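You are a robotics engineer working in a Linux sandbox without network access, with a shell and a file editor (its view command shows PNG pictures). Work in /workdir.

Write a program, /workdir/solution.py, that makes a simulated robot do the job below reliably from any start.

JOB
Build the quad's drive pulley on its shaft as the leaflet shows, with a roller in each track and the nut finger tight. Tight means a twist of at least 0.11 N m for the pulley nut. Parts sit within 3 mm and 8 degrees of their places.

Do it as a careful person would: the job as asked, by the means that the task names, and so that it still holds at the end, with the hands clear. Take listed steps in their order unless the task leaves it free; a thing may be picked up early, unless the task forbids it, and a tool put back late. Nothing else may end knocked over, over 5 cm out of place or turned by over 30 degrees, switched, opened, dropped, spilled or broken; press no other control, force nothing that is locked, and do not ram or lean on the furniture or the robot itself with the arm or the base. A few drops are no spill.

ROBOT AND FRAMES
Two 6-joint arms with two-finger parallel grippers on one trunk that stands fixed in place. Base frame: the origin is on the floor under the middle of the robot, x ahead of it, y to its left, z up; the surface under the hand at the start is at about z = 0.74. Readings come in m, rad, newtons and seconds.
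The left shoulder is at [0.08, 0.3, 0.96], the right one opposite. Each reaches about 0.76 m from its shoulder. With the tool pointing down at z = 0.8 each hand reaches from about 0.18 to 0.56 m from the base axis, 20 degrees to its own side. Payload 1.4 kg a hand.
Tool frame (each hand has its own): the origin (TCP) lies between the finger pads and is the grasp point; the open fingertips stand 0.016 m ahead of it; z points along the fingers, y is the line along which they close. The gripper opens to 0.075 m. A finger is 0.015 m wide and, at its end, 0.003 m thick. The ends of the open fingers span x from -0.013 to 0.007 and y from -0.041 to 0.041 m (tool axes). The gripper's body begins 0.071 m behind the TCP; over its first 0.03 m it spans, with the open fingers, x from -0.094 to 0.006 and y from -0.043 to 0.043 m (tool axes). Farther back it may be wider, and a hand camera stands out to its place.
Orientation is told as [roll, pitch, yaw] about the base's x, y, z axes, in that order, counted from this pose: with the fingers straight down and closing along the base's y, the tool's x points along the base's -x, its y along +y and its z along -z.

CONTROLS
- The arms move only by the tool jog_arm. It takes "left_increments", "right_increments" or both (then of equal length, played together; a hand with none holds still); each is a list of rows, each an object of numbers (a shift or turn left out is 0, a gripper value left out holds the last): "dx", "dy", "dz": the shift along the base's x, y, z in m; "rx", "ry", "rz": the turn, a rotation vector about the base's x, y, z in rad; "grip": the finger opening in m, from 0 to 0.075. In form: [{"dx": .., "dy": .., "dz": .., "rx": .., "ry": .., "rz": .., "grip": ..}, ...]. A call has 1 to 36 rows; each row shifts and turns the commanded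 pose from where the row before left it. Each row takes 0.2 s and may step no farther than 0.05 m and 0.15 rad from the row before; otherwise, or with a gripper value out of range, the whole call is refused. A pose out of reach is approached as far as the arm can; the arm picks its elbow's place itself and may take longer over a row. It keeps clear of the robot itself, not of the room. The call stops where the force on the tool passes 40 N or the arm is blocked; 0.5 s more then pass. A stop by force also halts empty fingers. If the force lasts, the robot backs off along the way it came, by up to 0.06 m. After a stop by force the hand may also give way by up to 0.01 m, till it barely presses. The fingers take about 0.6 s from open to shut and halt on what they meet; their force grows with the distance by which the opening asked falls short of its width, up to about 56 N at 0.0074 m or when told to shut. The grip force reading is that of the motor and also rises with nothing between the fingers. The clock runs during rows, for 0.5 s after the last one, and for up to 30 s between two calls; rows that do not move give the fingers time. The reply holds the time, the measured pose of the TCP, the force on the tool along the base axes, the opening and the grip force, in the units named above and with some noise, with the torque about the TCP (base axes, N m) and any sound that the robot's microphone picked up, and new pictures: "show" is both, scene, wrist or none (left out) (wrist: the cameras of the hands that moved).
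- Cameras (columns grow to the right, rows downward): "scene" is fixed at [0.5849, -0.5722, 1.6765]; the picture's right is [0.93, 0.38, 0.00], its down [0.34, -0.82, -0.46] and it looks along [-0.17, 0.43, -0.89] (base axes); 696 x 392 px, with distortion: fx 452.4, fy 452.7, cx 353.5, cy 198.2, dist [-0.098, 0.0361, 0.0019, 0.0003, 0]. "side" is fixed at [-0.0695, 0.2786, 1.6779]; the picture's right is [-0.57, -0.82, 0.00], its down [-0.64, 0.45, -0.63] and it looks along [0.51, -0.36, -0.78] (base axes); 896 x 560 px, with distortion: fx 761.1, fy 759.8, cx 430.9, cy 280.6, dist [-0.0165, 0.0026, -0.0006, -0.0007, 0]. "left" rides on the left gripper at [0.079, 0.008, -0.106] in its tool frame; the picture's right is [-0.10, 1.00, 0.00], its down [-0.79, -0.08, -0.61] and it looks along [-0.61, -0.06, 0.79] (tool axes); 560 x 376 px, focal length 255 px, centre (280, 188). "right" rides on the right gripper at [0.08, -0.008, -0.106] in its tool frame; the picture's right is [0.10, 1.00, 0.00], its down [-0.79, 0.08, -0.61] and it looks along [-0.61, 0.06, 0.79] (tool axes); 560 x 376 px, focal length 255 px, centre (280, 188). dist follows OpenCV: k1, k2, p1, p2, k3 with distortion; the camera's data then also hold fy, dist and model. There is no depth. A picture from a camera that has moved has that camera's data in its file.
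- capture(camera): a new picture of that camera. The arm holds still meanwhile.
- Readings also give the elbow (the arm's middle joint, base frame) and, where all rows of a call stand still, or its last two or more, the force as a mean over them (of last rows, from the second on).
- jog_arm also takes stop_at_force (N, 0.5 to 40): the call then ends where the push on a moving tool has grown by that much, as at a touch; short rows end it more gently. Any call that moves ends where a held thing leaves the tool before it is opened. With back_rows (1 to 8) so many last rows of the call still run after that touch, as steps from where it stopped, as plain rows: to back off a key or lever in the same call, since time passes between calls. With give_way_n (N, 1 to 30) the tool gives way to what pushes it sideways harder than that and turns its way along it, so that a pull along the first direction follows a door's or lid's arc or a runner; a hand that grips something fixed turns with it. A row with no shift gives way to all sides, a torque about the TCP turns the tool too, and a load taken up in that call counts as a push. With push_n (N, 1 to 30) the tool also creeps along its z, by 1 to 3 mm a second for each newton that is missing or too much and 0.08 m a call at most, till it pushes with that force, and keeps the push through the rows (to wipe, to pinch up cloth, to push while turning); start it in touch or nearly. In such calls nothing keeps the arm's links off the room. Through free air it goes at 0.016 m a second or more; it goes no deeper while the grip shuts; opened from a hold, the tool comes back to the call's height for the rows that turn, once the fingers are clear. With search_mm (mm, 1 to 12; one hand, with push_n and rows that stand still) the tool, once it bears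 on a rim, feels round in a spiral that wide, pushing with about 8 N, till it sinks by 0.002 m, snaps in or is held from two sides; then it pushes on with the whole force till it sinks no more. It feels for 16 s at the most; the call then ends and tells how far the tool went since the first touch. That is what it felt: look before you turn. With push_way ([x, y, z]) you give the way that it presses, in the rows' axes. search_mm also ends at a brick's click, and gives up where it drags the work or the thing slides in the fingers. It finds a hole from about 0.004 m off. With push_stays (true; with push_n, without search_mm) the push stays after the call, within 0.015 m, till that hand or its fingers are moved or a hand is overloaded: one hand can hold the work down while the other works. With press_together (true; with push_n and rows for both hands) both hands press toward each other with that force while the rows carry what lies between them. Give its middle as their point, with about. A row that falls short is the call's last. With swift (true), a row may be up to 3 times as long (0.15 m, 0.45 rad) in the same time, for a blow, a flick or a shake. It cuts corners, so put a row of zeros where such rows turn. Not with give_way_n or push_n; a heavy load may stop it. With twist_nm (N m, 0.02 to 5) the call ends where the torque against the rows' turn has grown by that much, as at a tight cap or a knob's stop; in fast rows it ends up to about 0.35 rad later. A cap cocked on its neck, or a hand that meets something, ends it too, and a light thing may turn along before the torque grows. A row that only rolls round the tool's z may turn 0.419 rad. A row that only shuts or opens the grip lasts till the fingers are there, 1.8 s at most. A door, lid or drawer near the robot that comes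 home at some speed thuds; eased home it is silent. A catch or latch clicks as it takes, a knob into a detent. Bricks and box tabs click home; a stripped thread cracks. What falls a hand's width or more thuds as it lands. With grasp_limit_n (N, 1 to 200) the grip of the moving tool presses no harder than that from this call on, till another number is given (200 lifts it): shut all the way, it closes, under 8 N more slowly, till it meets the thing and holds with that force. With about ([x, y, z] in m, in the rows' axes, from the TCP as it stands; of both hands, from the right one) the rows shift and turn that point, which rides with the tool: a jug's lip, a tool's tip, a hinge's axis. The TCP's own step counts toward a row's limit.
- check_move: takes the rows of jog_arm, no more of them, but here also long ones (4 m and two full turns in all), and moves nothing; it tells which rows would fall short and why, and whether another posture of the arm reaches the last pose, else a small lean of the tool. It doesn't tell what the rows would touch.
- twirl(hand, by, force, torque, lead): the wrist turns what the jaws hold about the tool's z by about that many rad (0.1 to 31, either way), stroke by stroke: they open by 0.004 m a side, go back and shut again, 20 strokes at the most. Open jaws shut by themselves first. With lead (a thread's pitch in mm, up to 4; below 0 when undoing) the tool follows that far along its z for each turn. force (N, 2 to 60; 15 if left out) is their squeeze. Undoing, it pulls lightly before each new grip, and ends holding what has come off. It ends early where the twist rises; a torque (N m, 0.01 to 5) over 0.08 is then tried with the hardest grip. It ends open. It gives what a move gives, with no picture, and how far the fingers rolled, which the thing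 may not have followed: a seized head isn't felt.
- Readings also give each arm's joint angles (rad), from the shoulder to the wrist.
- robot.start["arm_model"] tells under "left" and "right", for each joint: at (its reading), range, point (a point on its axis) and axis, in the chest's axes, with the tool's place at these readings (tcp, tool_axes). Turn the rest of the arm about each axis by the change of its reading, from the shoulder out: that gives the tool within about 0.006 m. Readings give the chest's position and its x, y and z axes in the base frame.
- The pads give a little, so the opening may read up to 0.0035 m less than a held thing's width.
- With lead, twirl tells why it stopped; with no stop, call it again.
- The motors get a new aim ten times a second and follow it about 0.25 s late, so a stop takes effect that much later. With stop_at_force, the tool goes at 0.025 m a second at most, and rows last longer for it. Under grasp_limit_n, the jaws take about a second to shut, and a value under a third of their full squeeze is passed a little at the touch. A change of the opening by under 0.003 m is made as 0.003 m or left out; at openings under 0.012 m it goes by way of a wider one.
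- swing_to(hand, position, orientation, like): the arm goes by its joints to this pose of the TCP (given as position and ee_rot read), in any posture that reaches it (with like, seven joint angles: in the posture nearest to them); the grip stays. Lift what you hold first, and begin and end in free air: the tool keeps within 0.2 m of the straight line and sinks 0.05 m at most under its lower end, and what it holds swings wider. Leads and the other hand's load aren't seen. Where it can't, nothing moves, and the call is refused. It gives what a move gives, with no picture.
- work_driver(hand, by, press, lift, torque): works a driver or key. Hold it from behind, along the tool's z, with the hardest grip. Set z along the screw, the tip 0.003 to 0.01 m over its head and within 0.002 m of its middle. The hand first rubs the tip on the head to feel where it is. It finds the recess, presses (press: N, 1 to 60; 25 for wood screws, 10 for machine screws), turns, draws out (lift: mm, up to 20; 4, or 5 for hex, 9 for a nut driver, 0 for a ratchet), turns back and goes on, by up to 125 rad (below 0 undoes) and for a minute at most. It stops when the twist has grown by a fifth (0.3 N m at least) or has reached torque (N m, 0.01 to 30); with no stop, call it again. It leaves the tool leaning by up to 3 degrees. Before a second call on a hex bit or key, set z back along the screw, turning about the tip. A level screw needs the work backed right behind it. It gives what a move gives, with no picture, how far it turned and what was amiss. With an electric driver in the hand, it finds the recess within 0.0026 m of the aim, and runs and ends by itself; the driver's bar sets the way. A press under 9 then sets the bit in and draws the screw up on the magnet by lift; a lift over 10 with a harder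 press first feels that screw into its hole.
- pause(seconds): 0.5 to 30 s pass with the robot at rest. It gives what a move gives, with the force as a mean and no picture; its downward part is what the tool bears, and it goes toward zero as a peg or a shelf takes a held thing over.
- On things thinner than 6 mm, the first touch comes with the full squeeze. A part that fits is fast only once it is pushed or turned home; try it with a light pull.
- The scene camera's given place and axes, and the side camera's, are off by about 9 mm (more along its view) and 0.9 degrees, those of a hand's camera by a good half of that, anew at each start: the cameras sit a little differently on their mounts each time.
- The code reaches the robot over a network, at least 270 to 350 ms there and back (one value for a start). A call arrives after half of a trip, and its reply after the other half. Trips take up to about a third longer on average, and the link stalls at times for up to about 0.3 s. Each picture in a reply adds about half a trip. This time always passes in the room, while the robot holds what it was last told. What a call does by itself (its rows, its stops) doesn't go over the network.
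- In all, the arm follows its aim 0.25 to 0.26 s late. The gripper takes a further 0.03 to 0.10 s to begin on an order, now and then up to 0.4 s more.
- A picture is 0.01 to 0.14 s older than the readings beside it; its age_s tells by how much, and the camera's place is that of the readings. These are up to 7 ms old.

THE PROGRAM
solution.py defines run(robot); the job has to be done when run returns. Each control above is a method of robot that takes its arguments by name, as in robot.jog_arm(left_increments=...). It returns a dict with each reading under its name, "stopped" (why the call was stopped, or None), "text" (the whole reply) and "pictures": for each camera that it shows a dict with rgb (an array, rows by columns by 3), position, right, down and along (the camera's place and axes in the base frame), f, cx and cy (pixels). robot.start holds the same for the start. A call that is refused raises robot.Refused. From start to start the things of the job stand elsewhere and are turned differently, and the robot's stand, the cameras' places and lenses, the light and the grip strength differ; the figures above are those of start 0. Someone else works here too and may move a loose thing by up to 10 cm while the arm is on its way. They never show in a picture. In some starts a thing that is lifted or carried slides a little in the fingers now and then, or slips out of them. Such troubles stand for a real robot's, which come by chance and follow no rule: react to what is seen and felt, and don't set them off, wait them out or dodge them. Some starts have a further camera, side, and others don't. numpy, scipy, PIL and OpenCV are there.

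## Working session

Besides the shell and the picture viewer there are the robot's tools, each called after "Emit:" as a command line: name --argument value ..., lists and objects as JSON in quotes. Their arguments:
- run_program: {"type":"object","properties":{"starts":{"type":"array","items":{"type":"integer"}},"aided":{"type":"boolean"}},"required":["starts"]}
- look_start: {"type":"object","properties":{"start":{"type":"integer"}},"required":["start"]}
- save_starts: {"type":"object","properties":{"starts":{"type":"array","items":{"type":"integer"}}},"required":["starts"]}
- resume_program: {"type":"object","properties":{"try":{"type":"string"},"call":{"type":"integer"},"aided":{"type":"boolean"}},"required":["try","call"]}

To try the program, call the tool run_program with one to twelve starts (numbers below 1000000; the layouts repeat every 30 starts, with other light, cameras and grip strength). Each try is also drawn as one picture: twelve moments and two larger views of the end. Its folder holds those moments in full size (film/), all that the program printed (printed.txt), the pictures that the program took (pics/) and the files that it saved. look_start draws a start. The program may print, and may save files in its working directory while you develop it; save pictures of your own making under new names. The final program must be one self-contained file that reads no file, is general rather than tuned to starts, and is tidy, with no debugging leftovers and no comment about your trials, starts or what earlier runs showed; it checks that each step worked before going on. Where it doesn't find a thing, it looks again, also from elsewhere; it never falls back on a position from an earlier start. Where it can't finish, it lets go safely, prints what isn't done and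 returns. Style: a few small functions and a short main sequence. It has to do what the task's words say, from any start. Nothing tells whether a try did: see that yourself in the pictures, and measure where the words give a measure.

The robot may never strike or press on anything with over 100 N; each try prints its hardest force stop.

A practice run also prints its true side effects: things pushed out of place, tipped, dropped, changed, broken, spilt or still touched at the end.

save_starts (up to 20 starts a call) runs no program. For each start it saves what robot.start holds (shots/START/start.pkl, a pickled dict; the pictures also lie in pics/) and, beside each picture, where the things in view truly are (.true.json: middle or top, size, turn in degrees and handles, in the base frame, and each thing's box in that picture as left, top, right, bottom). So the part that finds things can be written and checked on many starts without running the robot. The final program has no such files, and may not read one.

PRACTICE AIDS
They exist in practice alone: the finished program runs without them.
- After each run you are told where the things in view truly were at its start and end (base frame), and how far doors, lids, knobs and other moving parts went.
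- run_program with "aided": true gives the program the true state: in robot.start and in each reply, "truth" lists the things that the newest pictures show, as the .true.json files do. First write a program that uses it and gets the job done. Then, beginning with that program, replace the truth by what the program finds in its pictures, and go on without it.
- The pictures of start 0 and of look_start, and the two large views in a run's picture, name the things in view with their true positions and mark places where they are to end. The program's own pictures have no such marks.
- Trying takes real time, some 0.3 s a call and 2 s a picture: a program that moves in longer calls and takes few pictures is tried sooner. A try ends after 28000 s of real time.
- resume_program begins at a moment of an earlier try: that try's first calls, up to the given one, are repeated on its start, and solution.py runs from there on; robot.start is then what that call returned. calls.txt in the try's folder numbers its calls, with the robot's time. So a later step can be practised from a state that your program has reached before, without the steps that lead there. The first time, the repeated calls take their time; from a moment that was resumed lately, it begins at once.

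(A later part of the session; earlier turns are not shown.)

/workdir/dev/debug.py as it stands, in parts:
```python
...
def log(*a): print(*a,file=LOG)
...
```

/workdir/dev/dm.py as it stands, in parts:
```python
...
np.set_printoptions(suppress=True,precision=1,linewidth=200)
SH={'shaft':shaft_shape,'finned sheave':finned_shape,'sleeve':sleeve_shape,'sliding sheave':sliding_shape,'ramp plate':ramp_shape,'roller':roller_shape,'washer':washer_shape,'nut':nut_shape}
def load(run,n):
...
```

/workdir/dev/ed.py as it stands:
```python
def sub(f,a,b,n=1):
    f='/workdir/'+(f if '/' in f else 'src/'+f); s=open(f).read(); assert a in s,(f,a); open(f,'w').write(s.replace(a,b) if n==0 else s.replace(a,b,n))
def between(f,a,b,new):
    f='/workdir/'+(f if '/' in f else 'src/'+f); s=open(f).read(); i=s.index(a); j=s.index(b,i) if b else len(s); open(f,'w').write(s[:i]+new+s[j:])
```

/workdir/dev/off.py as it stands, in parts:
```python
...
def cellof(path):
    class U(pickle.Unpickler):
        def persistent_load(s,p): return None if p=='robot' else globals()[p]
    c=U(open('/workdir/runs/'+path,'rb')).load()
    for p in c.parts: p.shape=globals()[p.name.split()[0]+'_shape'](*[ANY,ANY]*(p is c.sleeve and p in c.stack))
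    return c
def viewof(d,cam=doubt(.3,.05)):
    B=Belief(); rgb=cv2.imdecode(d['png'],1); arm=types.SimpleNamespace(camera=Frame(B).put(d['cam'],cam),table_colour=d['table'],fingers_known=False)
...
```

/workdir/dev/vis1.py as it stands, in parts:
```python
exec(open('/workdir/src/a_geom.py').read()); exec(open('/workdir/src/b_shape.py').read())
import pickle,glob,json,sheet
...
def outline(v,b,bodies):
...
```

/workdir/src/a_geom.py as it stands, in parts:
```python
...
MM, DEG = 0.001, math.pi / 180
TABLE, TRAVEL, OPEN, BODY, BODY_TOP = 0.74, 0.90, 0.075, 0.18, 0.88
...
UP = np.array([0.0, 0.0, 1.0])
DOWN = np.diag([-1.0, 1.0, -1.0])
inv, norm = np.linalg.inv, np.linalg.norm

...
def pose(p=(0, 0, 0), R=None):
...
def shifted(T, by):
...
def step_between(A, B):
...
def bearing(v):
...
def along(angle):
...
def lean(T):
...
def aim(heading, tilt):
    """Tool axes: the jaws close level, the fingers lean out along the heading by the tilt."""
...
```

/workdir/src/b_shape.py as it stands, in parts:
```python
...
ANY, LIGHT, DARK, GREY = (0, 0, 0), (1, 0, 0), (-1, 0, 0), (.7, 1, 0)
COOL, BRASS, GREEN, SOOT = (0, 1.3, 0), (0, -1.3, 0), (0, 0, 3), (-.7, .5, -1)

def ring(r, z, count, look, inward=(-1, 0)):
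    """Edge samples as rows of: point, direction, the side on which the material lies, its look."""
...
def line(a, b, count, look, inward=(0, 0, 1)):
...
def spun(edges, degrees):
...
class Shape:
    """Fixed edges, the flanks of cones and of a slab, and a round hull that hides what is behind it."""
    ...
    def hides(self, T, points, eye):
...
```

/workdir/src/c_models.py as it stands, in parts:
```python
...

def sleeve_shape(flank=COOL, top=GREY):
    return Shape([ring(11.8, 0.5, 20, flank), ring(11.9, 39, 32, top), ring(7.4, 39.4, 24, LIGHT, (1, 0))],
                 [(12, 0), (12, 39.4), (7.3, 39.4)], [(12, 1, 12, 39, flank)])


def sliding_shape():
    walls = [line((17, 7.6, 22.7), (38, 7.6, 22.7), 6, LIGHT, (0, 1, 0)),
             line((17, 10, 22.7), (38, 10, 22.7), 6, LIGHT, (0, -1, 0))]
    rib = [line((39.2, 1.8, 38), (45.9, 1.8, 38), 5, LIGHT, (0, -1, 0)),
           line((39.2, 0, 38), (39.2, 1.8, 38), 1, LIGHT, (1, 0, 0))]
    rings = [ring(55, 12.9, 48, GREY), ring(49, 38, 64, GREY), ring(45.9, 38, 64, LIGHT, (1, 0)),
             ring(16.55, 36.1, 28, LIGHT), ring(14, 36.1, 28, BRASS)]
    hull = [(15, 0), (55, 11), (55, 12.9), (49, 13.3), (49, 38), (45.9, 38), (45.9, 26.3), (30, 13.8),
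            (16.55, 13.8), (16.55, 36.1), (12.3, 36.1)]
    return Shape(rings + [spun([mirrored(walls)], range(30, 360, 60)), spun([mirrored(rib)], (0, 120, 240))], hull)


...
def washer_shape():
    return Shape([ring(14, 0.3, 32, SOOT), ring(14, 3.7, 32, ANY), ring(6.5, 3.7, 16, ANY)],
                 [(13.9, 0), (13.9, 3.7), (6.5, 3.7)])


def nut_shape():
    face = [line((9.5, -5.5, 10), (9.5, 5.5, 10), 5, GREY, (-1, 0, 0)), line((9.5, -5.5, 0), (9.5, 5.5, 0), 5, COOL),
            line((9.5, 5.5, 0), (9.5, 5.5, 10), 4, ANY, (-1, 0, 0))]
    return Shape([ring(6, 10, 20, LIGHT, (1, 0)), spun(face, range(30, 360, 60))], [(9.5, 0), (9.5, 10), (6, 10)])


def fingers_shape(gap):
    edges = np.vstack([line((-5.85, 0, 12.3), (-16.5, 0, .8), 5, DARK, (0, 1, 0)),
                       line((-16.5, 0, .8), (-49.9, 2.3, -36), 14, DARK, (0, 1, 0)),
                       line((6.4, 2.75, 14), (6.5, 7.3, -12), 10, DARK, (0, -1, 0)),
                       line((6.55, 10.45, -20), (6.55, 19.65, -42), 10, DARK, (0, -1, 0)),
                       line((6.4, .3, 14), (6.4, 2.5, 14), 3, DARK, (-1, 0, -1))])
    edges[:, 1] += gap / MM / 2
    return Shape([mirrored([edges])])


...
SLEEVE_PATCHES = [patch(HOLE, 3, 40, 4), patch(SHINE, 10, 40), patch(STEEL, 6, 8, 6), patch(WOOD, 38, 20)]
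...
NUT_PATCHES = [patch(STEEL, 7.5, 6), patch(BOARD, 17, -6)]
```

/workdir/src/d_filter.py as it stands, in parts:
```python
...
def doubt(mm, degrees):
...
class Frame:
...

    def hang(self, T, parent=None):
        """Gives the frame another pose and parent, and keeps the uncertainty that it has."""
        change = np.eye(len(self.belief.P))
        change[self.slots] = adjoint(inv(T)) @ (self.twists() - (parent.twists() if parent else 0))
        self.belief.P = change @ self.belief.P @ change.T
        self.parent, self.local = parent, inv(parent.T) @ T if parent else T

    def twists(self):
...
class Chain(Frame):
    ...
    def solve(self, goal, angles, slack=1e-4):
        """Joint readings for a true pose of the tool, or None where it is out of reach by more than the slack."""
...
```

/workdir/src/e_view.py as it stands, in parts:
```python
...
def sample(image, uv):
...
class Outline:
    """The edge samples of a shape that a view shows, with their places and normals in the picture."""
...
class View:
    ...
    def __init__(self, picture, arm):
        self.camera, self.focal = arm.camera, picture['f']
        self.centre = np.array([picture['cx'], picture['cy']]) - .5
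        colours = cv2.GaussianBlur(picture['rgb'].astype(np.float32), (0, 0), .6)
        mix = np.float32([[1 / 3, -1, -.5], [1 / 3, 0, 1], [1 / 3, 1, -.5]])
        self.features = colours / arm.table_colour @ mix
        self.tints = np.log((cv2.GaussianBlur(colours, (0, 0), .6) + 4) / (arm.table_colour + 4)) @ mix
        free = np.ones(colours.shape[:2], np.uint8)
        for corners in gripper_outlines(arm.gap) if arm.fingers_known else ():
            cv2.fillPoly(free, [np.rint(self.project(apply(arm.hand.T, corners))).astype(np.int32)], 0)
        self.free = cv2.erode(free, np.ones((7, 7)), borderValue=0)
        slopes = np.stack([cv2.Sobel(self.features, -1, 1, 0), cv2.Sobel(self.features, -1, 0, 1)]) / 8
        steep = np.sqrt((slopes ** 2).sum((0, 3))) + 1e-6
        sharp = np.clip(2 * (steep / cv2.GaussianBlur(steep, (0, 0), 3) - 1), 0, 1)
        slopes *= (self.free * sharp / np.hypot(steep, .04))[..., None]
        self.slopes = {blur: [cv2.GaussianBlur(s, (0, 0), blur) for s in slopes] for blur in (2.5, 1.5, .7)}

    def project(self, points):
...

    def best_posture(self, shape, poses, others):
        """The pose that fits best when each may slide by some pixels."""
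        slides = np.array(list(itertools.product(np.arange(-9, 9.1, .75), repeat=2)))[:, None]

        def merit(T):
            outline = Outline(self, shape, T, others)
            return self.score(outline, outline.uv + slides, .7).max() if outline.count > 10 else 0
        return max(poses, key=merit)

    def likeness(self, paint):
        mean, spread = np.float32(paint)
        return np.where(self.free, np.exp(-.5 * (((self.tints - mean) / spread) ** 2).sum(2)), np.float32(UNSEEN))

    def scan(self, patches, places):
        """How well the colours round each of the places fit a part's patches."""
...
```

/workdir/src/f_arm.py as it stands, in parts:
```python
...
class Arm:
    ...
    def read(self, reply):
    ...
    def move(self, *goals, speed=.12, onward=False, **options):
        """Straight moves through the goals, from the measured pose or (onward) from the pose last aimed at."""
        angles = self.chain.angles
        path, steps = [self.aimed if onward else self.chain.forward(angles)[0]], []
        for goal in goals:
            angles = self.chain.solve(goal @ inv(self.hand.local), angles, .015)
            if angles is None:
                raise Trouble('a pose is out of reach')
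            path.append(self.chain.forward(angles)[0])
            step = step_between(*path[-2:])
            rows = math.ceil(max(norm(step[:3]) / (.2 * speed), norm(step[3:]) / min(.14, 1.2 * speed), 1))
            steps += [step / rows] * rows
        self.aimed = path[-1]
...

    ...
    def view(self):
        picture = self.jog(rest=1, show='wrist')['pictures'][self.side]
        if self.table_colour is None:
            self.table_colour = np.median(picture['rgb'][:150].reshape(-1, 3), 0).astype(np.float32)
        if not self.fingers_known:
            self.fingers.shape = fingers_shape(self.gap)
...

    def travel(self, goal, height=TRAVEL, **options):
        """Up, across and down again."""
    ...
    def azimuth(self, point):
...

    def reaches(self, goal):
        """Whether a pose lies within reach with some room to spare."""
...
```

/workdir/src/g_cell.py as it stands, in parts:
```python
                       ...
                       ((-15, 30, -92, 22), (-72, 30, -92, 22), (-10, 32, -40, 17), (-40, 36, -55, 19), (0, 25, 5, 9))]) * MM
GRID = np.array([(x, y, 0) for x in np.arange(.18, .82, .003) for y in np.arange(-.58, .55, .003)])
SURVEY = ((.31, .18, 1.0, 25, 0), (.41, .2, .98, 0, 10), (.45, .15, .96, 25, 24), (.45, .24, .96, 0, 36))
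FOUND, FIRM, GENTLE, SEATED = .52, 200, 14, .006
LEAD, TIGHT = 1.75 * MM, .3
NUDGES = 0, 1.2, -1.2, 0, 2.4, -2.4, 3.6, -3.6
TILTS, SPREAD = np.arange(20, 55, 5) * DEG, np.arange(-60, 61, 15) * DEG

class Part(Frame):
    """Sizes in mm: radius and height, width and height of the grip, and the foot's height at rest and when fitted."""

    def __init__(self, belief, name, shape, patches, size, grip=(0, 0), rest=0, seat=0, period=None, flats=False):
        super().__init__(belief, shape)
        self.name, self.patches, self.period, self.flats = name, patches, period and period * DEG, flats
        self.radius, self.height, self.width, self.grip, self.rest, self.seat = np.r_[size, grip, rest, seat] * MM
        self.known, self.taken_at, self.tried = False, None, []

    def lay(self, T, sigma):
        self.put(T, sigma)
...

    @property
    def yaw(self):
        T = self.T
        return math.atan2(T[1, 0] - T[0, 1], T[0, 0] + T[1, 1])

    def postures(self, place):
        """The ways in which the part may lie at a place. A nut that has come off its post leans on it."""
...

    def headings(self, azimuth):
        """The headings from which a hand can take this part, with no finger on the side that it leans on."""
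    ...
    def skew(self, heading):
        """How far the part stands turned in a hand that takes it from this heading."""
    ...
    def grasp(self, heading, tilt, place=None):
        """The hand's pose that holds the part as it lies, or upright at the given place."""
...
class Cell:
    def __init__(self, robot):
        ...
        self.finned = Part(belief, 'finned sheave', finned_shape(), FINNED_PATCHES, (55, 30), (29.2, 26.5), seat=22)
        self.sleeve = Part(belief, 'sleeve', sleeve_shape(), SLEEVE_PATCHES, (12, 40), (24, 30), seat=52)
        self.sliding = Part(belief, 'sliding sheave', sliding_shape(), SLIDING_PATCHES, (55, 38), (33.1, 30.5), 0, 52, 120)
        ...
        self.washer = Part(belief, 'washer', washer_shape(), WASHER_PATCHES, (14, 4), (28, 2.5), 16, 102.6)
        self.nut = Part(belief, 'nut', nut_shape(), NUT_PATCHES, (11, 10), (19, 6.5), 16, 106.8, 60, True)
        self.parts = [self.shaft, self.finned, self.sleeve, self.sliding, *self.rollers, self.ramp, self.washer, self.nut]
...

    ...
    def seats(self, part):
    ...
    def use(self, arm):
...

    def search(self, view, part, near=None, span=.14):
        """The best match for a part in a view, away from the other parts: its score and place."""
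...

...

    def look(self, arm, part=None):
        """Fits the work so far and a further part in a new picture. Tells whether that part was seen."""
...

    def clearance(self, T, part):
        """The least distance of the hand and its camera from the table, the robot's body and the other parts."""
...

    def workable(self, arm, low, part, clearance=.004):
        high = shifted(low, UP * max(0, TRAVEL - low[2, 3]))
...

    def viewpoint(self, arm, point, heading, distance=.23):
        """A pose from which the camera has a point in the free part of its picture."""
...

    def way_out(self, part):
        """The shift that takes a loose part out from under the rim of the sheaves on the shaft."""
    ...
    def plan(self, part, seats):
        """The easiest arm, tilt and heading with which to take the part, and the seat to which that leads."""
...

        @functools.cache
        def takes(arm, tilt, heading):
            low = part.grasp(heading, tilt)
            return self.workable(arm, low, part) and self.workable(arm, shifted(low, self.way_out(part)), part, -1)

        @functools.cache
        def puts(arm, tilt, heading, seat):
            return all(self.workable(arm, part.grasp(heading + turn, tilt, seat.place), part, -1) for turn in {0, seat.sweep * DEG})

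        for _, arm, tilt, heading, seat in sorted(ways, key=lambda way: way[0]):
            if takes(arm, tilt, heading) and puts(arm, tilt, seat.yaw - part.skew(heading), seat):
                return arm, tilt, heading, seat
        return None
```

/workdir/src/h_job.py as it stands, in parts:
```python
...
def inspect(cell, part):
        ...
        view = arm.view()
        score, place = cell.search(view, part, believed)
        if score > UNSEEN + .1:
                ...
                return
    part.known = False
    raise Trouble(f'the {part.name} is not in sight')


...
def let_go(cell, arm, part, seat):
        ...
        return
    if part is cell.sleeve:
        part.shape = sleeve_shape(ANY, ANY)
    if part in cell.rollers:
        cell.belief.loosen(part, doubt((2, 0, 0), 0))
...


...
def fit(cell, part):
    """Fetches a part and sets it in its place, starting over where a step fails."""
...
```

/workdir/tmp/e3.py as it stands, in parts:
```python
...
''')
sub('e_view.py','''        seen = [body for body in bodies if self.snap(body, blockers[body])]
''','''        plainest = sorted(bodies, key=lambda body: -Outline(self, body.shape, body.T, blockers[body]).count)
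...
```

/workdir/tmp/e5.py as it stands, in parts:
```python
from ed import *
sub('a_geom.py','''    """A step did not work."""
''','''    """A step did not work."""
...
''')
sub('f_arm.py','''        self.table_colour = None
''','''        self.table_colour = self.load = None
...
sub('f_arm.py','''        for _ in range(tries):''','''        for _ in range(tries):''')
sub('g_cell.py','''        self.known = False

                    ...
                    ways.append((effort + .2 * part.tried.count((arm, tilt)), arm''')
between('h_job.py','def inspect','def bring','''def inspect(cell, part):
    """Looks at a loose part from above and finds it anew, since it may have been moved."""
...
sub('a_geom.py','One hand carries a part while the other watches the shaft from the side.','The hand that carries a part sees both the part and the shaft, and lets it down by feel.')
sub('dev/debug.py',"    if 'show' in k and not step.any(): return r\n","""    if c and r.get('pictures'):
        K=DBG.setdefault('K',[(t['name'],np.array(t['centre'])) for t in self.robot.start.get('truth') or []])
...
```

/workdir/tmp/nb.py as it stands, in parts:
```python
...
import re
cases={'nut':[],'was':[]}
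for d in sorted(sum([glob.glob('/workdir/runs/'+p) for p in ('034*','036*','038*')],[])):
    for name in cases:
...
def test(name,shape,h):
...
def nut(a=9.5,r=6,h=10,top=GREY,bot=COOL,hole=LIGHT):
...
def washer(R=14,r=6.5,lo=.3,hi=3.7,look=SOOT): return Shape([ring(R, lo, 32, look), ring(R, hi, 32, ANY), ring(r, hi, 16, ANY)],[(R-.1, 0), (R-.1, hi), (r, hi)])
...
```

```bash
cd /workdir && cat > dev/slide <<'E'
#!/usr/bin/env python
# in-hand change of held parts between looks (before a failed attempt)
exec(open('/workdir/dev/off.py').read())
import re
for d in sorted(sum([glob.glob('/workdir/runs/'+p) for p in sys.argv[1].split(',')],[])):
    prev=None; out=[]
    for l in open(d+'/log.txt'):
        if re.match(r'\d+ \d+s . \S*(insert|let_go|free_hands) d',l) or l.startswith('SAVED'): prev=None
        m=re.search(r' v(\d+) .*/watch',l)
        if m:
            D=pickle.load(open(d+'/d%03d.pkl'%int(m.group(1)),'rb')); T=inv(D['cam'])@D['T']
            if prev is not None:
                s=step_between(prev,T)/doubt(1,1)
                if norm(s[:3])>2.5 or norm(s[3:])>3.5: out.append(f"v{m.group(1)} {D['name'][:3]} {norm(s[:3]):.1f}mm {norm(s[3:]):.0f}deg")
            prev=T
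    print(d.split('/')[-1],out)
E
chmod +x dev/slide; dev/slide '034*,036*,038*'; cat >> tmp/nb.py <<'E'
E
python - <<'E'
__name__='x'; exec(open('/workdir/tmp/nb.py').read())
for kw in (dict(top=ANY,bot=ANY,r=5.7),dict(top=ANY,bot=ANY,a=9.35),dict(top=ANY,bot=ANY,a=9.3,h=9.8),dict(top=ANY,bot=(-1,1,0),a=9.35),dict(top=(-.5,1,0),bot=(-1,1,0),a=9.4)): print(kw,end=' '); test('nut',nut(**kw),.005)
for kw in (dict(lo=.7,hi=3.4),dict(lo=.6,hi=3.4,R=13.9),dict(lo=.8,hi=3.5,R=13.9)): print(kw,end=' '); test('was',washer(**kw),.002)
E
```

```text
034_start0 ['v46 sli 173.6mm 1deg', 'v47 sli 39.7mm 1deg', 'v48 sli 12.8mm 0deg', 'v49 sli 14.6mm 17deg', 'v56 sli 174.1mm 52deg', 'v57 sli 46.2mm 1deg', 'v58 sli 8.2mm 0deg', 'v59 sli 13.1mm 16deg', 'v68 sli 205.8mm 25deg', 'v69 sli 40.6mm 1deg', 'v70 sli 9.9mm 1deg', 'v71 sli 16.9mm 17deg', 'v73 sli 9.7mm 18deg', 'v75 sli 10.4mm 16deg', 'v77 sli 11.2mm 18deg', 'v79 sli 10.2mm 19deg', 'v81 sli 11.0mm 16deg', 'v83 sli 8.3mm 18deg', 'v85 sli 9.2mm 15deg']
034_start1 ['v15 fin 4.8mm 2deg', 'v36 sli 6.4mm 12deg']
034_start10 []
034_start5 ['v46 sli 208.3mm 14deg', 'v47 sli 39.8mm 0deg', 'v48 sli 10.1mm 0deg', 'v49 sli 14.0mm 17deg', 'v56 sli 248.3mm 69deg', 'v57 sli 43.6mm 1deg', 'v58 sli 6.2mm 0deg', 'v59 sli 21.2mm 16deg', 'v61 sli 16.8mm 18deg', 'v70 sli 175.7mm 42deg', 'v71 sli 41.7mm 0deg', 'v72 sli 10.2mm 1deg', 'v73 sli 15.4mm 17deg', 'v82 sli 175.5mm 33deg', 'v83 sli 43.2mm 1deg', 'v84 sli 9.3mm 0deg', 'v85 sli 14.7mm 17deg', 'v92 sli 210.4mm 85deg', 'v93 sli 40.1mm 0deg', 'v94 sli 12.7mm 1deg', 'v95 sli 15.0mm 17deg', 'v97 sli 17.8mm 18deg', 'v99 sli 13.1mm 18deg', 'v101 sli 14.4mm 20deg', 'v103 sli 13.8mm 21deg', 'v105 sli 13.3mm 18deg', 'v107 sli 11.9mm 21deg', 'v124 sli 246.6mm 61deg', 'v125 sli 42.5mm 1deg', 'v126 sli 9.5mm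 0deg', 'v127 sli 17.3mm 16deg', 'v129 sli 19.1mm 18deg']
034_start7 ['v45 sli 213.0mm 47deg', 'v46 sli 40.9mm 1deg', 'v47 sli 11.7mm 0deg', 'v48 sli 18.7mm 17deg', 'v50 sli 16.6mm 19deg', 'v59 sli 252.2mm 35deg', 'v60 sli 46.8mm 0deg', 'v61 sli 10.4mm 1deg', 'v62 sli 15.4mm 17deg', 'v71 sli 177.0mm 37deg', 'v72 sli 41.8mm 1deg', 'v73 sli 10.8mm 0deg', 'v74 sli 13.5mm 17deg', 'v83 sli 243.9mm 41deg', 'v84 sli 39.2mm 1deg', 'v85 sli 12.8mm 1deg', 'v86 sli 11.4mm 17deg', 'v95 sli 209.6mm 37deg', 'v96 sli 42.2mm 1deg', 'v97 sli 12.1mm 1deg', 'v98 sli 12.5mm 17deg', 'v107 sli 175.9mm 41deg', 'v108 sli 44.0mm 1deg', 'v109 sli 10.0mm 0deg', 'v110 sli 11.8mm 17deg', 'v112 sli 10.2mm 19deg']
034_start8 ['v37 sli 9.7mm 18deg']
036_start0 []
036_start1 ['v45 sli 249.2mm 42deg', 'v46 sli 44.3mm 1deg', 'v47 sli 5.9mm 0deg', 'v48 sli 18.7mm 16deg', 'v55 sli 180.0mm 24deg', 'v56 sli 44.2mm 0deg', 'v57 sli 14.2mm 1deg']
036_start10 ['v46 sli 183.8mm 16deg', 'v47 sli 46.0mm 1deg', 'v48 sli 10.0mm 0deg', 'v49 sli 16.8mm 16deg', 'v56 sli 215.6mm 71deg', 'v57 sli 41.3mm 1deg', 'v58 sli 10.0mm 1deg', 'v59 sli 16.7mm 16deg', 'v68 sli 182.2mm 25deg', 'v69 sli 43.9mm 0deg', 'v70 sli 9.9mm 0deg', 'v71 sli 17.4mm 17deg', 'v80 sli 212.5mm 31deg', 'v81 sli 45.1mm 1deg', 'v82 sli 11.6mm 0deg', 'v83 sli 16.0mm 16deg', 'v92 sli 249.2mm 35deg', 'v93 sli 37.8mm 1deg', 'v94 sli 11.8mm 0deg', 'v95 sli 14.3mm 17deg', 'v104 sli 249.9mm 35deg', 'v105 sli 40.6mm 1deg', 'v106 sli 11.3mm 0deg', 'v107 sli 14.3mm 17deg', 'v138 nut 1.6mm 9deg']
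036_start13 ['v48 sli 253.0mm 2deg', 'v49 sli 42.1mm 1deg', 'v50 sli 10.9mm 1deg', 'v51 sli 19.2mm 17deg', 'v58 sli 213.5mm 55deg', 'v59 sli 43.5mm 1deg', 'v60 sli 9.0mm 0deg', 'v61 sli 18.7mm 16deg', 'v63 sli 23.3mm 16deg', 'v72 sli 179.8mm 29deg', 'v73 sli 44.2mm 1deg', 'v74 sli 9.9mm 0deg', 'v75 sli 13.6mm 16deg', 'v82 sli 212.9mm 88deg', 'v83 sli 46.1mm 0deg', 'v85 sli 16.3mm 16deg', 'v94 sli 176.4mm 70deg', 'v95 sli 44.3mm 1deg', 'v96 sli 12.6mm 0deg', 'v97 sli 16.2mm 16deg', 'v99 sli 22.1mm 16deg', 'v108 sli 248.2mm 47deg', 'v109 sli 40.4mm 1deg', 'v110 sli 12.4mm 1deg', 'v111 sli 18.1mm 17deg', 'v113 sli 20.5mm 16deg']
036_start14 []
036_start15 ['v48 sli 245.1mm 33deg', 'v49 sli 43.7mm 2deg', 'v50 sli 7.3mm 0deg', 'v51 sli 16.9mm 17deg', 'v58 sli 185.5mm 32deg', 'v59 sli 53.5mm 1deg', 'v60 sli 3.5mm 1deg']
036_start18 ['v45 sli 248.5mm 11deg', 'v46 sli 40.9mm 1deg', 'v47 sli 10.7mm 0deg', 'v48 sli 14.1mm 16deg', 'v55 sli 182.0mm 71deg', 'v56 sli 42.8mm 1deg', 'v57 sli 12.0mm 0deg', 'v58 sli 17.4mm 16deg', 'v67 sli 215.2mm 52deg', 'v68 sli 42.8mm 1deg', 'v69 sli 9.2mm 0deg', 'v70 sli 22.9mm 17deg', 'v72 sli 19.2mm 16deg', 'v81 sli 179.6mm 36deg', 'v82 sli 42.2mm 1deg', 'v83 sli 10.3mm 0deg', 'v84 sli 19.3mm 17deg', 'v91 sli 212.5mm 91deg', 'v92 sli 51.0mm 1deg', 'v93 sli 2.7mm 1deg', 'v94 sli 17.2mm 17deg', 'v96 sli 18.1mm 17deg', 'v105 sli 248.7mm 64deg', 'v106 sli 40.7mm 1deg', 'v107 sli 10.4mm 0deg', 'v108 sli 19.3mm 16deg', 'v110 sli 17.4mm 16deg']
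036_start8 ['v46 sli 176.3mm 58deg', 'v47 sli 41.9mm 1deg', 'v48 sli 11.2mm 0deg', 'v49 sli 18.4mm 16deg', 'v51 sli 20.5mm 16deg', 'v58 sli 216.0mm 7deg', 'v59 sli 42.3mm 0deg', 'v60 sli 11.8mm 1deg', 'v61 sli 18.6mm 17deg', 'v70 sli 247.6mm 32deg', 'v71 sli 42.9mm 1deg', 'v72 sli 11.3mm 1deg', 'v73 sli 13.9mm 16deg', 'v80 sli 179.1mm 89deg', 'v81 sli 44.9mm 1deg', 'v82 sli 14.9mm 0deg', 'v83 sli 14.7mm 17deg', 'v92 sli 213.3mm 60deg', 'v93 sli 40.1mm 1deg', 'v94 sli 10.8mm 0deg', 'v95 sli 19.9mm 16deg', 'v112 sli 248.9mm 31deg', 'v113 sli 41.1mm 1deg', 'v114 sli 9.4mm 0deg', 'v115 sli 17.9mm 16deg']
038_start30 []
038_start31 ['v74 rol 2.7mm 0deg', 'v75 rol 2.8mm 0deg', 'v119 ram 3.8mm 1deg', 'v146 nut 3.5mm 15deg', 'v154 nut 4.0mm 3deg']
038_start32 []
038_start39 ['v147 nut 2.2mm 15deg']
038_start44 ['v101 rol 2.7mm 0deg', 'v102 rol 2.6mm 0deg', 'v123 rol 2.6mm 0deg']
038_start45 []
038_start50 []
038_start54 ['v110 rol 2.6mm 0deg']
{'top': (0, 0, 0), 'bot': (0, 0, 0), 'r': 5.7} nut [ 0.6 -0.2 -0.  48. ] [0.5 0.2 0.4 3.7] [ 0.6  0.6 -0.1  0.8 -0.5  1.4  0.7  0.5  0.6  1. ] [49.6 53.1 48.4 49.9 51.7 43.9 46.  40.1 50.5 46.9]
{'top': (0, 0, 0), 'bot': (0, 0, 0), 'a': 9.35} nut [ 0.7 -0.2 -0.1 48.4] [0.6 0.2 0.4 3.7] [ 0.8  0.6 -0.   1.  -0.5  1.7  1.   0.9  0.5  1.1] [51.  52.3 48.1 50.4 54.  45.1 47.  40.7 49.5 46.3]
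{'top': (0, 0, 0), 'bot': (0, 0, 0), 'a': 9.3, 'h': 9.8} nut [-0.4 -0.2  0.6 48.6] [0.5 0.2 0.4 3.6] [-0.2 -0.6 -1.1 -0.2 -1.3  0.6  0.  -0.4 -0.5 -0.1] [51.2 52.5 48.5 50.6 53.9 45.3 47.2 40.8 49.9 46.6]
{'top': (0, 0, 0), 'bot': (-1, 1, 0), 'a': 9.35} nut [ 0.9 -0.2 -0.2 44. ] [0.5 0.2 0.3 3.4] [ 0.9  0.6  0.4  1.2 -0.2  1.7  1.1  0.9  0.9  1.4] [47.4 48.3 42.8 45.5 49.  41.5 42.4 37.5 43.7 42.1]
{'top': (-0.5, 1, 0), 'bot': (-1, 1, 0), 'a': 9.4} nut [ 0.8 -0.2 -0.2 40.4] [0.4 0.2 0.3 2.5] [ 0.8  0.7  0.2  1.  -0.1  1.5  1.1  0.8  0.9  1.3] [42.2 44.7 39.4 40.3 43.  38.5 39.3 35.6 42.  38.9]
{'lo': 0.7, 'hi': 3.4} was [ 0.6 -0.3 -0.4 33.3] [0.5 0.3 0.8 3.9] [ 0.9 -0.1  1.3  0.3  0.7  0.7  1.2  0.3 -0.1  0.5] [40.4 36.8 30.6 36.5 34.3 31.  34.6 26.1 32.7 30.2]
{'lo': 0.6, 'hi': 3.4, 'R': 13.9} was [ 0.4 -0.4 -0.2 33.4] [0.6 0.3 0.9 4.1] [ 1.   0.   1.3  0.3 -0.3  0.5  1.2 -0.2 -0.6  0.5] [39.9 36.9 30.8 36.5 36.  31.4 35.1 25.1 32.6 30.2]
{'lo': 0.8, 'hi': 3.5, 'R': 13.9} was [-0.  -0.4 -0.1 33.2] [0.8 0.4 1.  3.9] [ 0.2 -1.   1.1  0.1 -1.1  0.5  0.9 -0.3 -1.2  0.5] [39.8 36.5 30.7 36.4 36.1 30.7 34.  25.8 32.  30. ]
```

```bash
cd /workdir && python tmp/n.py | cut -c1-80 > tmp/o1; PYTHONPATH=dev python - <<'E'
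from ed import *
sub('c_models.py',"""    return Shape([ring(14, 0.3, 32, SOOT), ring(14, 3.7, 32, ANY), ring(6.5, 3.7, 16, ANY)],
                 [(13.9, 0), (13.9, 3.7), (6.5, 3.7)])""","""    return Shape([ring(13.9, 0.7, 32, SOOT), ring(13.9, 3.4, 32, ANY), ring(6.5, 3.4, 16, ANY)],
                 [(13.8, 0), (13.8, 3.4), (6.5, 3.4)])""")
between('c_models.py',"    face = [line((9.5","\n\n\ndef fingers_shape","""    face = [line((9.35, -5.4, z), (9.35, 5.4, z), 5, SLATE, (-1, 0, 0)) for z in (0, 9.9)]
    face.append(line((9.35, 5.4, 0), (9.35, 5.4, 9.9), 4, ANY, (-1, 0, 0)))
    return Shape([ring(6, 9.9, 20, LIGHT, (1, 0)), spun(face, range(30, 360, 60))], [(9.35, 0), (9.35, 9.9), (6, 9.9)])""")
sub('c_models.py',"SLATE, (-1, 0, 0)) for z in (0, 9.9)]","SLATE, inward) for z, inward in ((0, UP), (9.9, (-1, 0, 0)))]")
sub('b_shape.py',"COOL, BRASS, GREEN, SOOT = (0, 1.3, 0), (0, -1.3, 0), (0, 0, 3), (-.7, .5, -1)","COOL, BRASS, GREEN, SOOT, SLATE = (0, 1.3, 0), (0, -1.3, 0), (0, 0, 3), (-.7, .5, -1), (-.8, 1, 0)")
E
python tmp/n.py | cut -c1-80 > tmp/o2; paste tmp/o1 tmp/o2; python - <<'E'
__name__='x'; exec(open('/workdir/tmp/nb.py').read())
test('nut',nut_shape(),.005); test('was',washer_shape(),.002)
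E
```

```text
2 0 0.63 0.46 lean 25/26 dir 99 yaw 3/0.0 err [ 1.  -0.5 -0.7] 0.3s	2 0 0.63 0.43 lean 26/26 dir 97 yaw 3/0.0 err [-0.7 -0.7  2.1] 0.3s
2 1 0.60 0.48 lean 25/26 dir 100 yaw 2/0.0 err [ 0.4 -0.7  0.9] 0.3s	2 1 0.60 0.42 lean 26/26 dir 98 yaw 2/0.0 err [-0.9 -0.9  2.8] 0.3s
2 2 0.34 0.11 lean 27/26 dir -111 yaw -21/0.0 err [33.1 -5.2 -4.1] 0.3s	2 2 0.34 0.19 lean 30/26 dir -123 yaw -25/0.0 err [33.1 -4.8 -3.6] 0.3s
2 3 0.50 0.39 lean 26/26 dir 93 yaw 1/0.0 err [ 1.  -0.4 -0.5] 0.3s	2 3 0.50 0.46 lean 26/26 dir 95 yaw 3/0.0 err [ 0.2 -2.4  2.4] 0.3s
9 0 0.64 0.41 lean 29/30 dir 97 yaw 2/2.0 err [-0.7 -0.4  2.2] 0.3s	9 0 0.64 0.34 lean 30/30 dir 92 yaw 1/2.0 err [-2.6 -0.4  4.8] 0.3s
9 1 0.62 0.42 lean 29/30 dir 97 yaw 2/2.0 err [-0.2 -0.2  1.4] 0.3s	9 1 0.62 0.36 lean 29/30 dir 91 yaw 1/2.0 err [-1.8 -0.2  3.6] 0.3s
9 2 0.41 0.01 lean 27/30 dir -117 yaw -27/2.0 err [26.2 12.3  0.3] 0.3s	9 2 0.41 0.17 lean 33/30 dir -120 yaw -26/2.0 err [27.4 11.   0.5] 0.3s
9 3 0.55 0.31 lean 27/30 dir 95 yaw 2/2.0 err [ 0.7  0.2 -0. ] 0.3s	9 3 0.55 0.46 lean 30/30 dir 92 yaw 2/2.0 err [ 0.  -1.7  2.6] 0.3s
20 0 0.65 0.42 lean 30/30 dir 83 yaw -11/-12.0 err [ 0.6 -0.5 -0.2] 0.3s	20 0 0.65 0.37 lean 31/30 dir 81 yaw -14/-12.0 err [-0.9 -0.7  1.9] 0.3s
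20 1 0.59 0.42 lean 29/30 dir 86 yaw -12/-12.0 err [ 0.4 -0.6  0.3] 0.3s	20 1 0.59 0.38 lean 30/30 dir 79 yaw -13/-12.0 err [-2.1 -0.8  3.5] 0.3s
20 2 0.55 0.49 lean 30/30 dir 82 yaw -12/-12.0 err [0.1 0.1 0.6] 0.3s	20 2 0.55 0.35 lean 29/30 dir 104 yaw -1/-12.0 err [ 1.7 -1.1 -1.6] 0.3s
20 3 0.48 0.27 lean 25/30 dir 77 yaw -11/-12.0 err [ 0.9  1.3 -0.9] 0.3s	20 3 0.48 0.43 lean 30/30 dir 79 yaw -10/-12.0 err [ 0.6  0.3 -0.2] 0.3s
24 0 0.56 0.44 lean 23/22 dir 102 yaw -3/-3.0 err [-0.4 -0.5  2.1] 0.3s	24 0 0.56 0.39 lean 23/22 dir 98 yaw -4/-3.0 err [-1.1 -0.6  3.1] 0.3s
24 1 0.49 0.52 lean 23/22 dir 104 yaw -2/-3.0 err [ 0.  -0.5  2. ] 0.3s	24 1 0.49 0.43 lean 23/22 dir 101 yaw -2/-3.0 err [-1.1 -0.8  3.7] 0.3s
24 2 0.34 0.14 lean 32/22 dir 95 yaw 1/-3.0 err [  3.7 -46.    1. ] 0.3s	24 2 0.34 0.17 lean 34/22 dir 97 yaw 4/-3.0 err [ 14.4 -44.9   1.8] 0.3s
24 3 0.41 0.39 lean 21/22 dir 98 yaw -1/-3.0 err [0.7 0.5 0. ] 0.3s	24 3 0.41 0.38 lean 22/22 dir 97 yaw -1/-3.0 err [ 0.7 -0.9  1.7] 0.3s
nut [ 0.3 -0.2  0.2 42.1] [0.4 0.2 0.3 2.9] [ 0.3  0.2 -0.1  0.4 -0.6  1.1  0.5  0.3  0.4  0.3] [45.1 46.3 40.6 42.  45.3 40.6 41.5 36.1 42.9 40.3]
was [ 0.2 -0.4 -0.1 33.3] [0.6 0.4 0.9 4. ] [ 0.  -0.5  0.9  0.2 -0.3  0.4  1.3  0.1 -0.6  0.5] [40.3 36.5 30.7 36.1 35.8 31.  34.6 25.3 32.7 30.3]
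```

```bash
cd /workdir && for p in fin sle sli rol ram; do echo -n "$p "; dev/rel '038*' $p | sed -E 's/038_start//; s/ +/ /g; s/\] [0-9]+/]/' | tr '\n' ' '; echo; done; cat > tmp/sb.py <<'E'
__name__='x'; src=open('/workdir/tmp/nb.py').read().replace("cases={'nut':[],'was':[]}","cases={'sle':[]}").replace("('034*','036*','038*')","('036*','038*')"); exec(src)
for fl,top in ((COOL,GREY),(ANY,ANY),(SLATE,ANY),(SLATE,GREY)): print(fl,top,end=' '); test('sle',sleeve_shape(fl,top),.03)
E
python tmp/sb.py; python dev/dm.py 038_start44 "(200,90,380,270)" 4 2 sleeve $(grep 'watch.*sle(NO)' runs/038_start44/log.txt | awk '{print substr($1,2)}' | head -4)
```

```text
fin 
sle 30 [-0.2 0.4 0.5] 31 [-0.7 0.7 1.2] 32 [1.3 0.5 0.3] 39 [ 0.8 0.7 -0.4] 44 [ 1.3 -0.6 1.2] 45 [-1.3 -0.3 2. ] 50 [ 0.9 0.5 -0.1] 54 [ 0.9 0.4 -0.7] 
sli 30 [-0. 0.6 0.4] 31 [-0.5 0.2 0. ] 32 [-1.4 0.7 0.7] 39 [0.1 0.3 0.2] 44 [-3.8 0.5 2.1] 45 [0.7 0.2 0.2] 54 [-0.8 0.4 0.5] 
rol 30 [1.7 0.9 0.2] 31 [ 1.3 -0.3 1. ] 32 [ 0.3 -0.8 0.9] 39 [ 2.9 -0.3 -0.8] 44 [ 2.6 0.9 -1.4] 45 [0.6 0.3 0.6] 54 [ 1.8 -1.4 0.1] 
ram 30 [ 0.7 0.4 -0.8] 31 [-0.3 -0.1 -0.6] 32 [ 1.4 0.2 -0.6] 39 [-0.4 -0. -0.5] 54 [ 0.8 -0.2 -0.6] 
(0, 1.3, 0) (0.7, 1, 0) sle [ 0.7  0.2  0.5 27.4] [2.7 0.5 1.7 3.9] [ 1.  -0.1 -2.4  1.  -0.8  2.8  3.4 -3.2 -1.6  2.4  4.3 -4.1  3.9  3.6] [23.  26.8 23.  36.9 25.8 25.  29.7 27.4 30.2 29.4 20.3 28.3 30.7 27.3]
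(0, 0, 0) (0, 0, 0) sle [ 1.1  0.2 -0.1 53.2] [1.7 0.2 1.2 4.8] [ 2.3  2.8 -2.8  0.   1.9  2.2  1.6  1.3  1.7  2.1 -1.7 -1.1  2.7  2. ] [56.1 53.  42.  52.5 56.1 57.9 53.8 53.6 57.6 55.8 42.6 53.5 53.7 56.9]
(-0.8, 1, 0) (0, 0, 0) sle [ 1.2  0.3 -0.2 48.1] [1.4 0.2 1.2 6.2] [ 2.3  2.9 -1.4  0.   2.   2.2  1.6  1.2  1.4  2.2 -0.9 -0.9  2.8  1.9] [48.8 47.7 39.5 47.6 49.9 53.1 52.1 49.3 54.  48.3 29.5 48.2 51.6 53.6]
(-0.8, 1, 0) (0.7, 1, 0) sle [ 0.1  0.2  0.5 40.1] [2.2 0.2 1.6 4.1] [ 1.7  0.5 -2.3  0.6 -0.3  2.   2.2 -3.1 -2.6  2.2 -0.9 -4.   3.2  2.2] [38.4 40.3 38.9 47.5 40.4 41.3 42.1 40.3 44.6 37.6 29.2 36.3 43.6 41.6]
31 take/watch 0.03 -> 0.03 False fwd/left/up [0. 0. 0.] deg [ 0. -0.  0.]
32 take/watch 0.03 -> 0.03 False fwd/left/up [0. 0. 0.] deg [ 0. -0.  0.]
37 take/watch -0.00 -> -0.00 False fwd/left/up [0. 0. 0.] deg [0. 0. 0.]
38 take/watch -0.00 -> -0.00 False fwd/left/up [0. 0. 0.] deg [0. 0. 0.]
```

View /workdir/tmp/a.png

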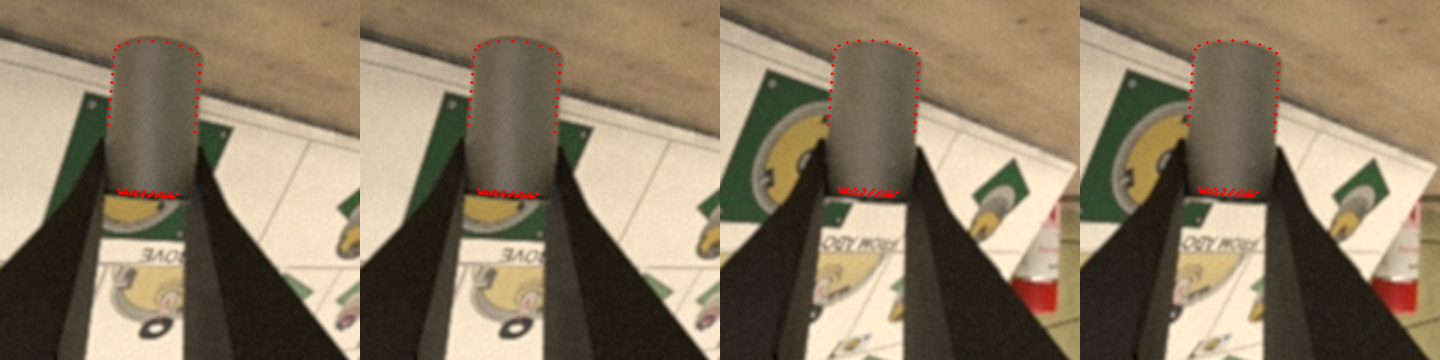

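```bash
cd /workdir && PYTHONPATH=dev python - <<'E'
from ed import *
between('c_models.py',"def nut_shape","\n\n\ndef fingers_shape",'''def nut_shape(flat, foot, top):
    corner = flat * math.tan(30 * DEG)
    face = [line((flat, -corner, 0), (flat, corner, 0), 5, foot), line((flat, corner, 0), (flat, corner, 10), 4, ANY),
            line((flat, -corner, 10), (flat, corner, 10), 5, top, (-1, 0, 0))]
    return Shape([ring(6, 10, 20, LIGHT, (1, 0)), spun(face, range(30, 360, 60))], [(flat, 0), (flat, 10), (6, 10)])''')
between('c_models.py',"def sleeve_shape","\n\n\ndef sliding_shape",'''def sleeve_shape(r, flank, top):
    return Shape([ring(r - .2, 0.5, 20, flank), ring(r - .1, 39, 32, top), ring(7.4, 39.4, 24, LIGHT, (1, 0))],
                 [(r, 0), (r, 39.4), (7.3, 39.4)], [(r, 1, r, 39, flank)])''')
# parts
sub('g_cell.py','''    """Sizes in mm: radius and height, width and height of the grip, and the foot's height at rest and when fitted."""

    def __init__(self, belief, name, shape, patches, size, grip=(0, 0), rest=0, seat=0, period=None, flats=False):
        super().__init__(belief, shape)
''','''    """Sizes in mm: radius and height, width and height of the grip, and the foot's height at rest and when fitted.

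    A second shape tells how the part looks once it has left the table.
    """

    def __init__(self, belief, name, shapes, patches, size, grip=(0, 0), rest=0, seat=0, period=None, flats=False):
        super().__init__(belief, shapes[0])
        self.shapes = shapes
''')
sub('g_cell.py','''    @property
    def yaw(self):
        T = self.T''','''    def hang(self, T, parent=None):
        super().hang(T, parent)
        self.shape = self.shapes[-1 if parent else 0]

    @property
    def yaw(self):
        T = self.T''')
for n in 'shaft finned sliding roller ramp washer'.split(): sub('g_cell.py',f" {n}_shape(), ",f" [{n}_shape()], ")
sub('g_cell.py',"'sleeve', sleeve_shape(), SLEEVE_PATCHES, (12, 40), (24, 30), seat=52)","'sleeve', [sleeve_shape(12, COOL, GREY), sleeve_shape(11.85, ANY, ANY)],\n                           SLEEVE_PATCHES, (12, 40), (24, 30), seat=52)")
sub('g_cell.py',"'nut', nut_shape(), NUT_PATCHES,","'nut', [nut_shape(9.5, COOL, GREY), nut_shape(9.3, SLATE, SLATE)],\n                        NUT_PATCHES,")
sub('h_job.py',"""    if part is cell.sleeve:
        part.shape = sleeve_shape(ANY, ANY)
""","")
# table colour
sub('e_view.py',"""        mix = np.float32""","""        if arm.table_colour is None:
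            uv = self.project(GRID[(abs(GRID[:, :2] - (.44, 0)) < (.16, .4)).all(1)] + UP * TABLE)
            arm.table_colour = np.median(sample(colours, uv[(abs(uv - self.centre * (1, .4)) < self.centre * (1, .4)).all(1)][::3]), 0)
        mix = np.float32""")
sub('f_arm.py',"""        if self.table_colour is None:
            self.table_colour = np.median(picture['rgb'][:150].reshape(-1, 3), 0).astype(np.float32)
""","")
g="GRID = np.array([(x, y, 0) for x in np.arange(.18, .82, .003) for y in np.arange(-.58, .55, .003)])\n"
sub('g_cell.py',g,""); sub('a_geom.py',"inv, norm =",g+"inv, norm =")
# search
between('e_view.py',"    def best_posture","    def likeness",'''    def best_posture(self, shape, poses, others):
        """The pose that fits best when each may slide by some pixels, and its score."""
        slides = np.array(list(itertools.product(np.arange(-9, 9.1, .75), repeat=2)))[:, None]
        outlines = (Outline(self, shape, T, others) for T in poses)
        scores = [self.score(outline, outline.uv + slides, .7).max() if outline.count > 10 else 0 for outline in outlines]
        return poses[np.argmax(scores)], max(scores)

''')
between('g_cell.py',"    def search(","    def look(",'''    def search(self, view, part, least, near=None):
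        """The best match for a part in a view by colours and outline, away from the other parts: its merit and pose."""
        places, others, found = GRID + UP * (TABLE + part.rest), self.others(part), None
        if near is not None:
            places = places[norm(places[:, :2] - near[:2], axis=1) < .14]
        scores = view.scan(part.patches, places)
        best = np.argsort(-scores)[:1500]
        places, scores = places[best], scores[best]
        for other in others:
            scores *= norm(places[:, :2] - other.place[:2], axis=1) > .5 * (part.radius + other.radius)
            if other in self.stack:
                scores *= ~other.shape.hides(other.T, places + UP * part.height / 2, view.camera.place)
        for _ in range(3):
            score, place = scores.max(), places[scores.argmax()]
            if score + .18 <= least:
                break
            T, edges = view.best_posture(part.shape, part.postures(place), others)
            if score + .6 * min(edges, .3) > least:
                least, found = score + .6 * min(edges, .3), T
            scores *= norm(places - place, axis=1) > 1.5 * part.radius
        return least, found

    def survey(self, parts):
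        """Looks over the table with both hands for the parts, and calibrates the arms on the shaft's plate."""
        best = dict.fromkeys(parts, LIKELY)
        for arm, (x, y, z, heading, tilt) in itertools.product(self.arms, SURVEY):
            side = np.sign(arm.base[1])
            self.use(arm).travel(pose((x, side * y, z), aim(-side * heading * DEG, tilt * DEG)))
            view = arm.view()
            if not self.shaft.known:
                _, T = self.search(view, self.shaft, FOUND)
                if T is not None:
                    self.shaft.lay(T, doubt((20, 20, .1), (.02, .02, 2)))
            if self.shaft.known:
                view.fit(self.stack, self.others())
            for part in parts:
                best[part], T = self.search(view, part, best[part])
                if T is not None:
                    part.lay(T, doubt(20, 0))

''')
sub('g_cell.py',"FOUND, FIRM, GENTLE, SEATED = .52, 200, 14, .006","FOUND, LIKELY, FIRM, GENTLE, SEATED = .62, .54, 200, 14, .006")
between('h_job.py',"        score, place = cell.search(view, part, believed)","    part.known = False","""        _, T = cell.search(view, part, LIKELY - .08, believed)
        if T is not None:
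            tipped = 6 if lean(T) > .1 else .3
            part.lay(T, doubt((6, 6, 5 if part.rest else .3), (tipped, tipped, 3)))
            if _ > (LIKELY if turn else FOUND) and part in view.fit(cell.stack + [part], cell.others()):
                return
""".replace("_, T","merit, T").replace("if _ >","if merit >"))
# reach
between('g_cell.py',"    def workable","    def viewpoint",'''    def workable(self, arm, low, part, clearance=.004, rise=.045, spare=.012):
        return self.clearance(low, part) > clearance and all(arm.reaches(T, spare) for T in (shifted(low, UP * rise), low))

''')
between('f_arm.py',"    def reaches",None,'''    def reaches(self, goal, spare=.012):
        """Whether a pose lies within reach with some room to spare."""
        return self.chain.solve(shifted(goal, spare * along(self.azimuth(goal[:3, 3]))), self.home) is not None
''')
sub('f_arm.py',"angles, .015)","angles, .03)")
between('g_cell.py',"        @functools.cache\n        def takes",None,'''        @functools.cache
        def takes(arm, tilt, heading, spare):
            low = part.grasp(heading, tilt)
            return (self.workable(arm, low, part, spare / 3, spare=spare) and
                    self.workable(arm, shifted(low, self.way_out(part)), part, -1, spare=spare))

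        @functools.cache
        def puts(arm, tilt, heading, seat):
            return all(self.workable(arm, part.grasp(heading + turn, tilt, seat.place), part, -1, seat.entry + .03)
                       for turn in {0, seat.sweep * DEG})

        for spare, (_, arm, tilt, heading, seat) in itertools.product((.012, 0), sorted(ways, key=lambda way: way[0])):
            if takes(arm, tilt, heading, spare) and puts(arm, tilt, seat.yaw - part.skew(heading), seat):
                return arm, tilt, heading, seat
        return None
''')
sub('g_cell.py',"np.arange(20, 55, 5) * DEG","np.arange(20, 56, 5) * DEG")
R="""    for p in c.parts: p.shape=globals()[p.name.split()[0]+'_shape'](*[ANY,ANY]*(p is c.sleeve and p in c.stack))"""
N="""    for p in c.parts:
        n=p.name.split()[0]; p.shapes={'sleeve':[sleeve_shape(12,COOL,GREY),sleeve_shape(11.85,ANY,ANY)],'nut':[nut_shape(9.5,COOL,GREY),nut_shape(9.3,SLATE,SLATE)]}.get(n) or [globals()[n+'_shape']()]
        p.shape=p.shapes[-1 if p.parent else 0]; p.patches=globals()[n.upper()+'_PATCHES']"""
sub('dev/debug.py',R,N); sub('dev/off.py',R,N)
sub('dev/dm.py',"'sleeve':sleeve_shape","'sleeve':lambda:sleeve_shape(11.85,ANY,ANY)"); sub('dev/dm.py',"'nut':nut_shape","'nut':lambda:nut_shape(9.3,SLATE,SLATE)")
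E
cat > tmp/p.py <<'E'
exec(open('/workdir/dev/off.py').read())
c=cellof('038_start39/cell_600.pkl'); D=pickle.load(open('runs/038_start39/d135.pkl','rb')); nut=c.nut; nut.lay(D['T'],doubt(1,1)); arm=c.arms[0]
print(np.array(nut.headings(arm.azimuth(nut.place)))/DEG, bearing(nut.T[:3,2])/DEG, [(a,round(nut.T[:3,2]@along((a+90)*DEG),2)) for a in (2,62,-58)], arm.chain.limits)
for h in nut.headings(arm.azimuth(nut.place)):
    for t in np.arange(0,50,5)*DEG:
        low=nut.grasp(h,t); q=arm.chain.solve(low,arm.home); print(round(h/DEG),round(t/DEG),'%.0f'%(c.clearance(low,nut)*1000),arm.reaches(low),arm.reaches(shifted(low,UP*.045)),arm.reaches(shifted(low,UP*.14)),None if q is None else q/DEG)
t0=time.time(); print(c.plan(nut,c.seats(nut)),time.time()-t0)
for path in ('038_start44/cell_851.pkl', sorted(glob.glob('runs/038_start45/cell_*'),key=lambda p:int(p.split('_')[-1][:-4]))[-1][5:]):
    c=cellof(path); r=c.plan(c.ramp,c.seats(c.ramp)); print(r and (r[1]/DEG,r[2]/DEG))
E
python tmp/p.py; python - <<'E'
__name__='x'; exec(open('/workdir/tmp/nb.py').read())
test('nut',nut_shape(9.3,SLATE,SLATE),.005)
E
```

```text
[-57.7] 105.03603742494161 [(2, np.float64(0.49)), (62, np.float64(0.34)), (-58, np.float64(0.15))] [[-2.6  3. ]
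 [-1.5  2.1]
 [ 0.   3.1]
 [-1.5  1.5]
 [ 0.   3.1]
 [-2.1  2.1]]
-58 0 30 True True True [  1.9  40.5 100.1  30.3 118.   59.6]
-58 5 30 True True True [  3.8  39.5 103.6  26.  122.5  60.2]
-58 10 30 True True True [  5.7  38.8 106.7  21.6 127.1  60.6]
-58 15 22 True True True [  7.6  38.6 109.7  17.1 131.8  60.8]
-58 20 10 True True True [  9.4  38.7 112.4  12.4 136.5  60.7]
-58 25 -3 True True True [ 11.2  39.2 114.9   7.3 141.3  60.2]
-58 30 -16 True True True [ 12.9  40.2 117.2   1.6 146.   59.2]
-58 35 -28 True True True [ 14.4  41.6 119.5  -5.  150.8  57.3]
-58 40 -41 True True True [ 15.9  43.4 121.7 -13.2 155.4  54.2]
-58 45 -53 True True True [ 17.2  45.9 124.  -24.1 159.9  48.9]
None 0.11445450782775879
(np.float64(50.0), np.float64(-16.905148800158095))
(np.float64(50.0), np.float64(6.185807731444736))
nut [ 0.5 -0.2 -0.1 42. ] [0.4 0.2 0.3 2.8] [ 0.6  0.3  0.1  0.8 -0.3  1.4  0.9  0.4  0.7  0.6] [45.1 46.2 40.4 42.  44.9 40.6 41.7 36.2 43.  39.6]
```

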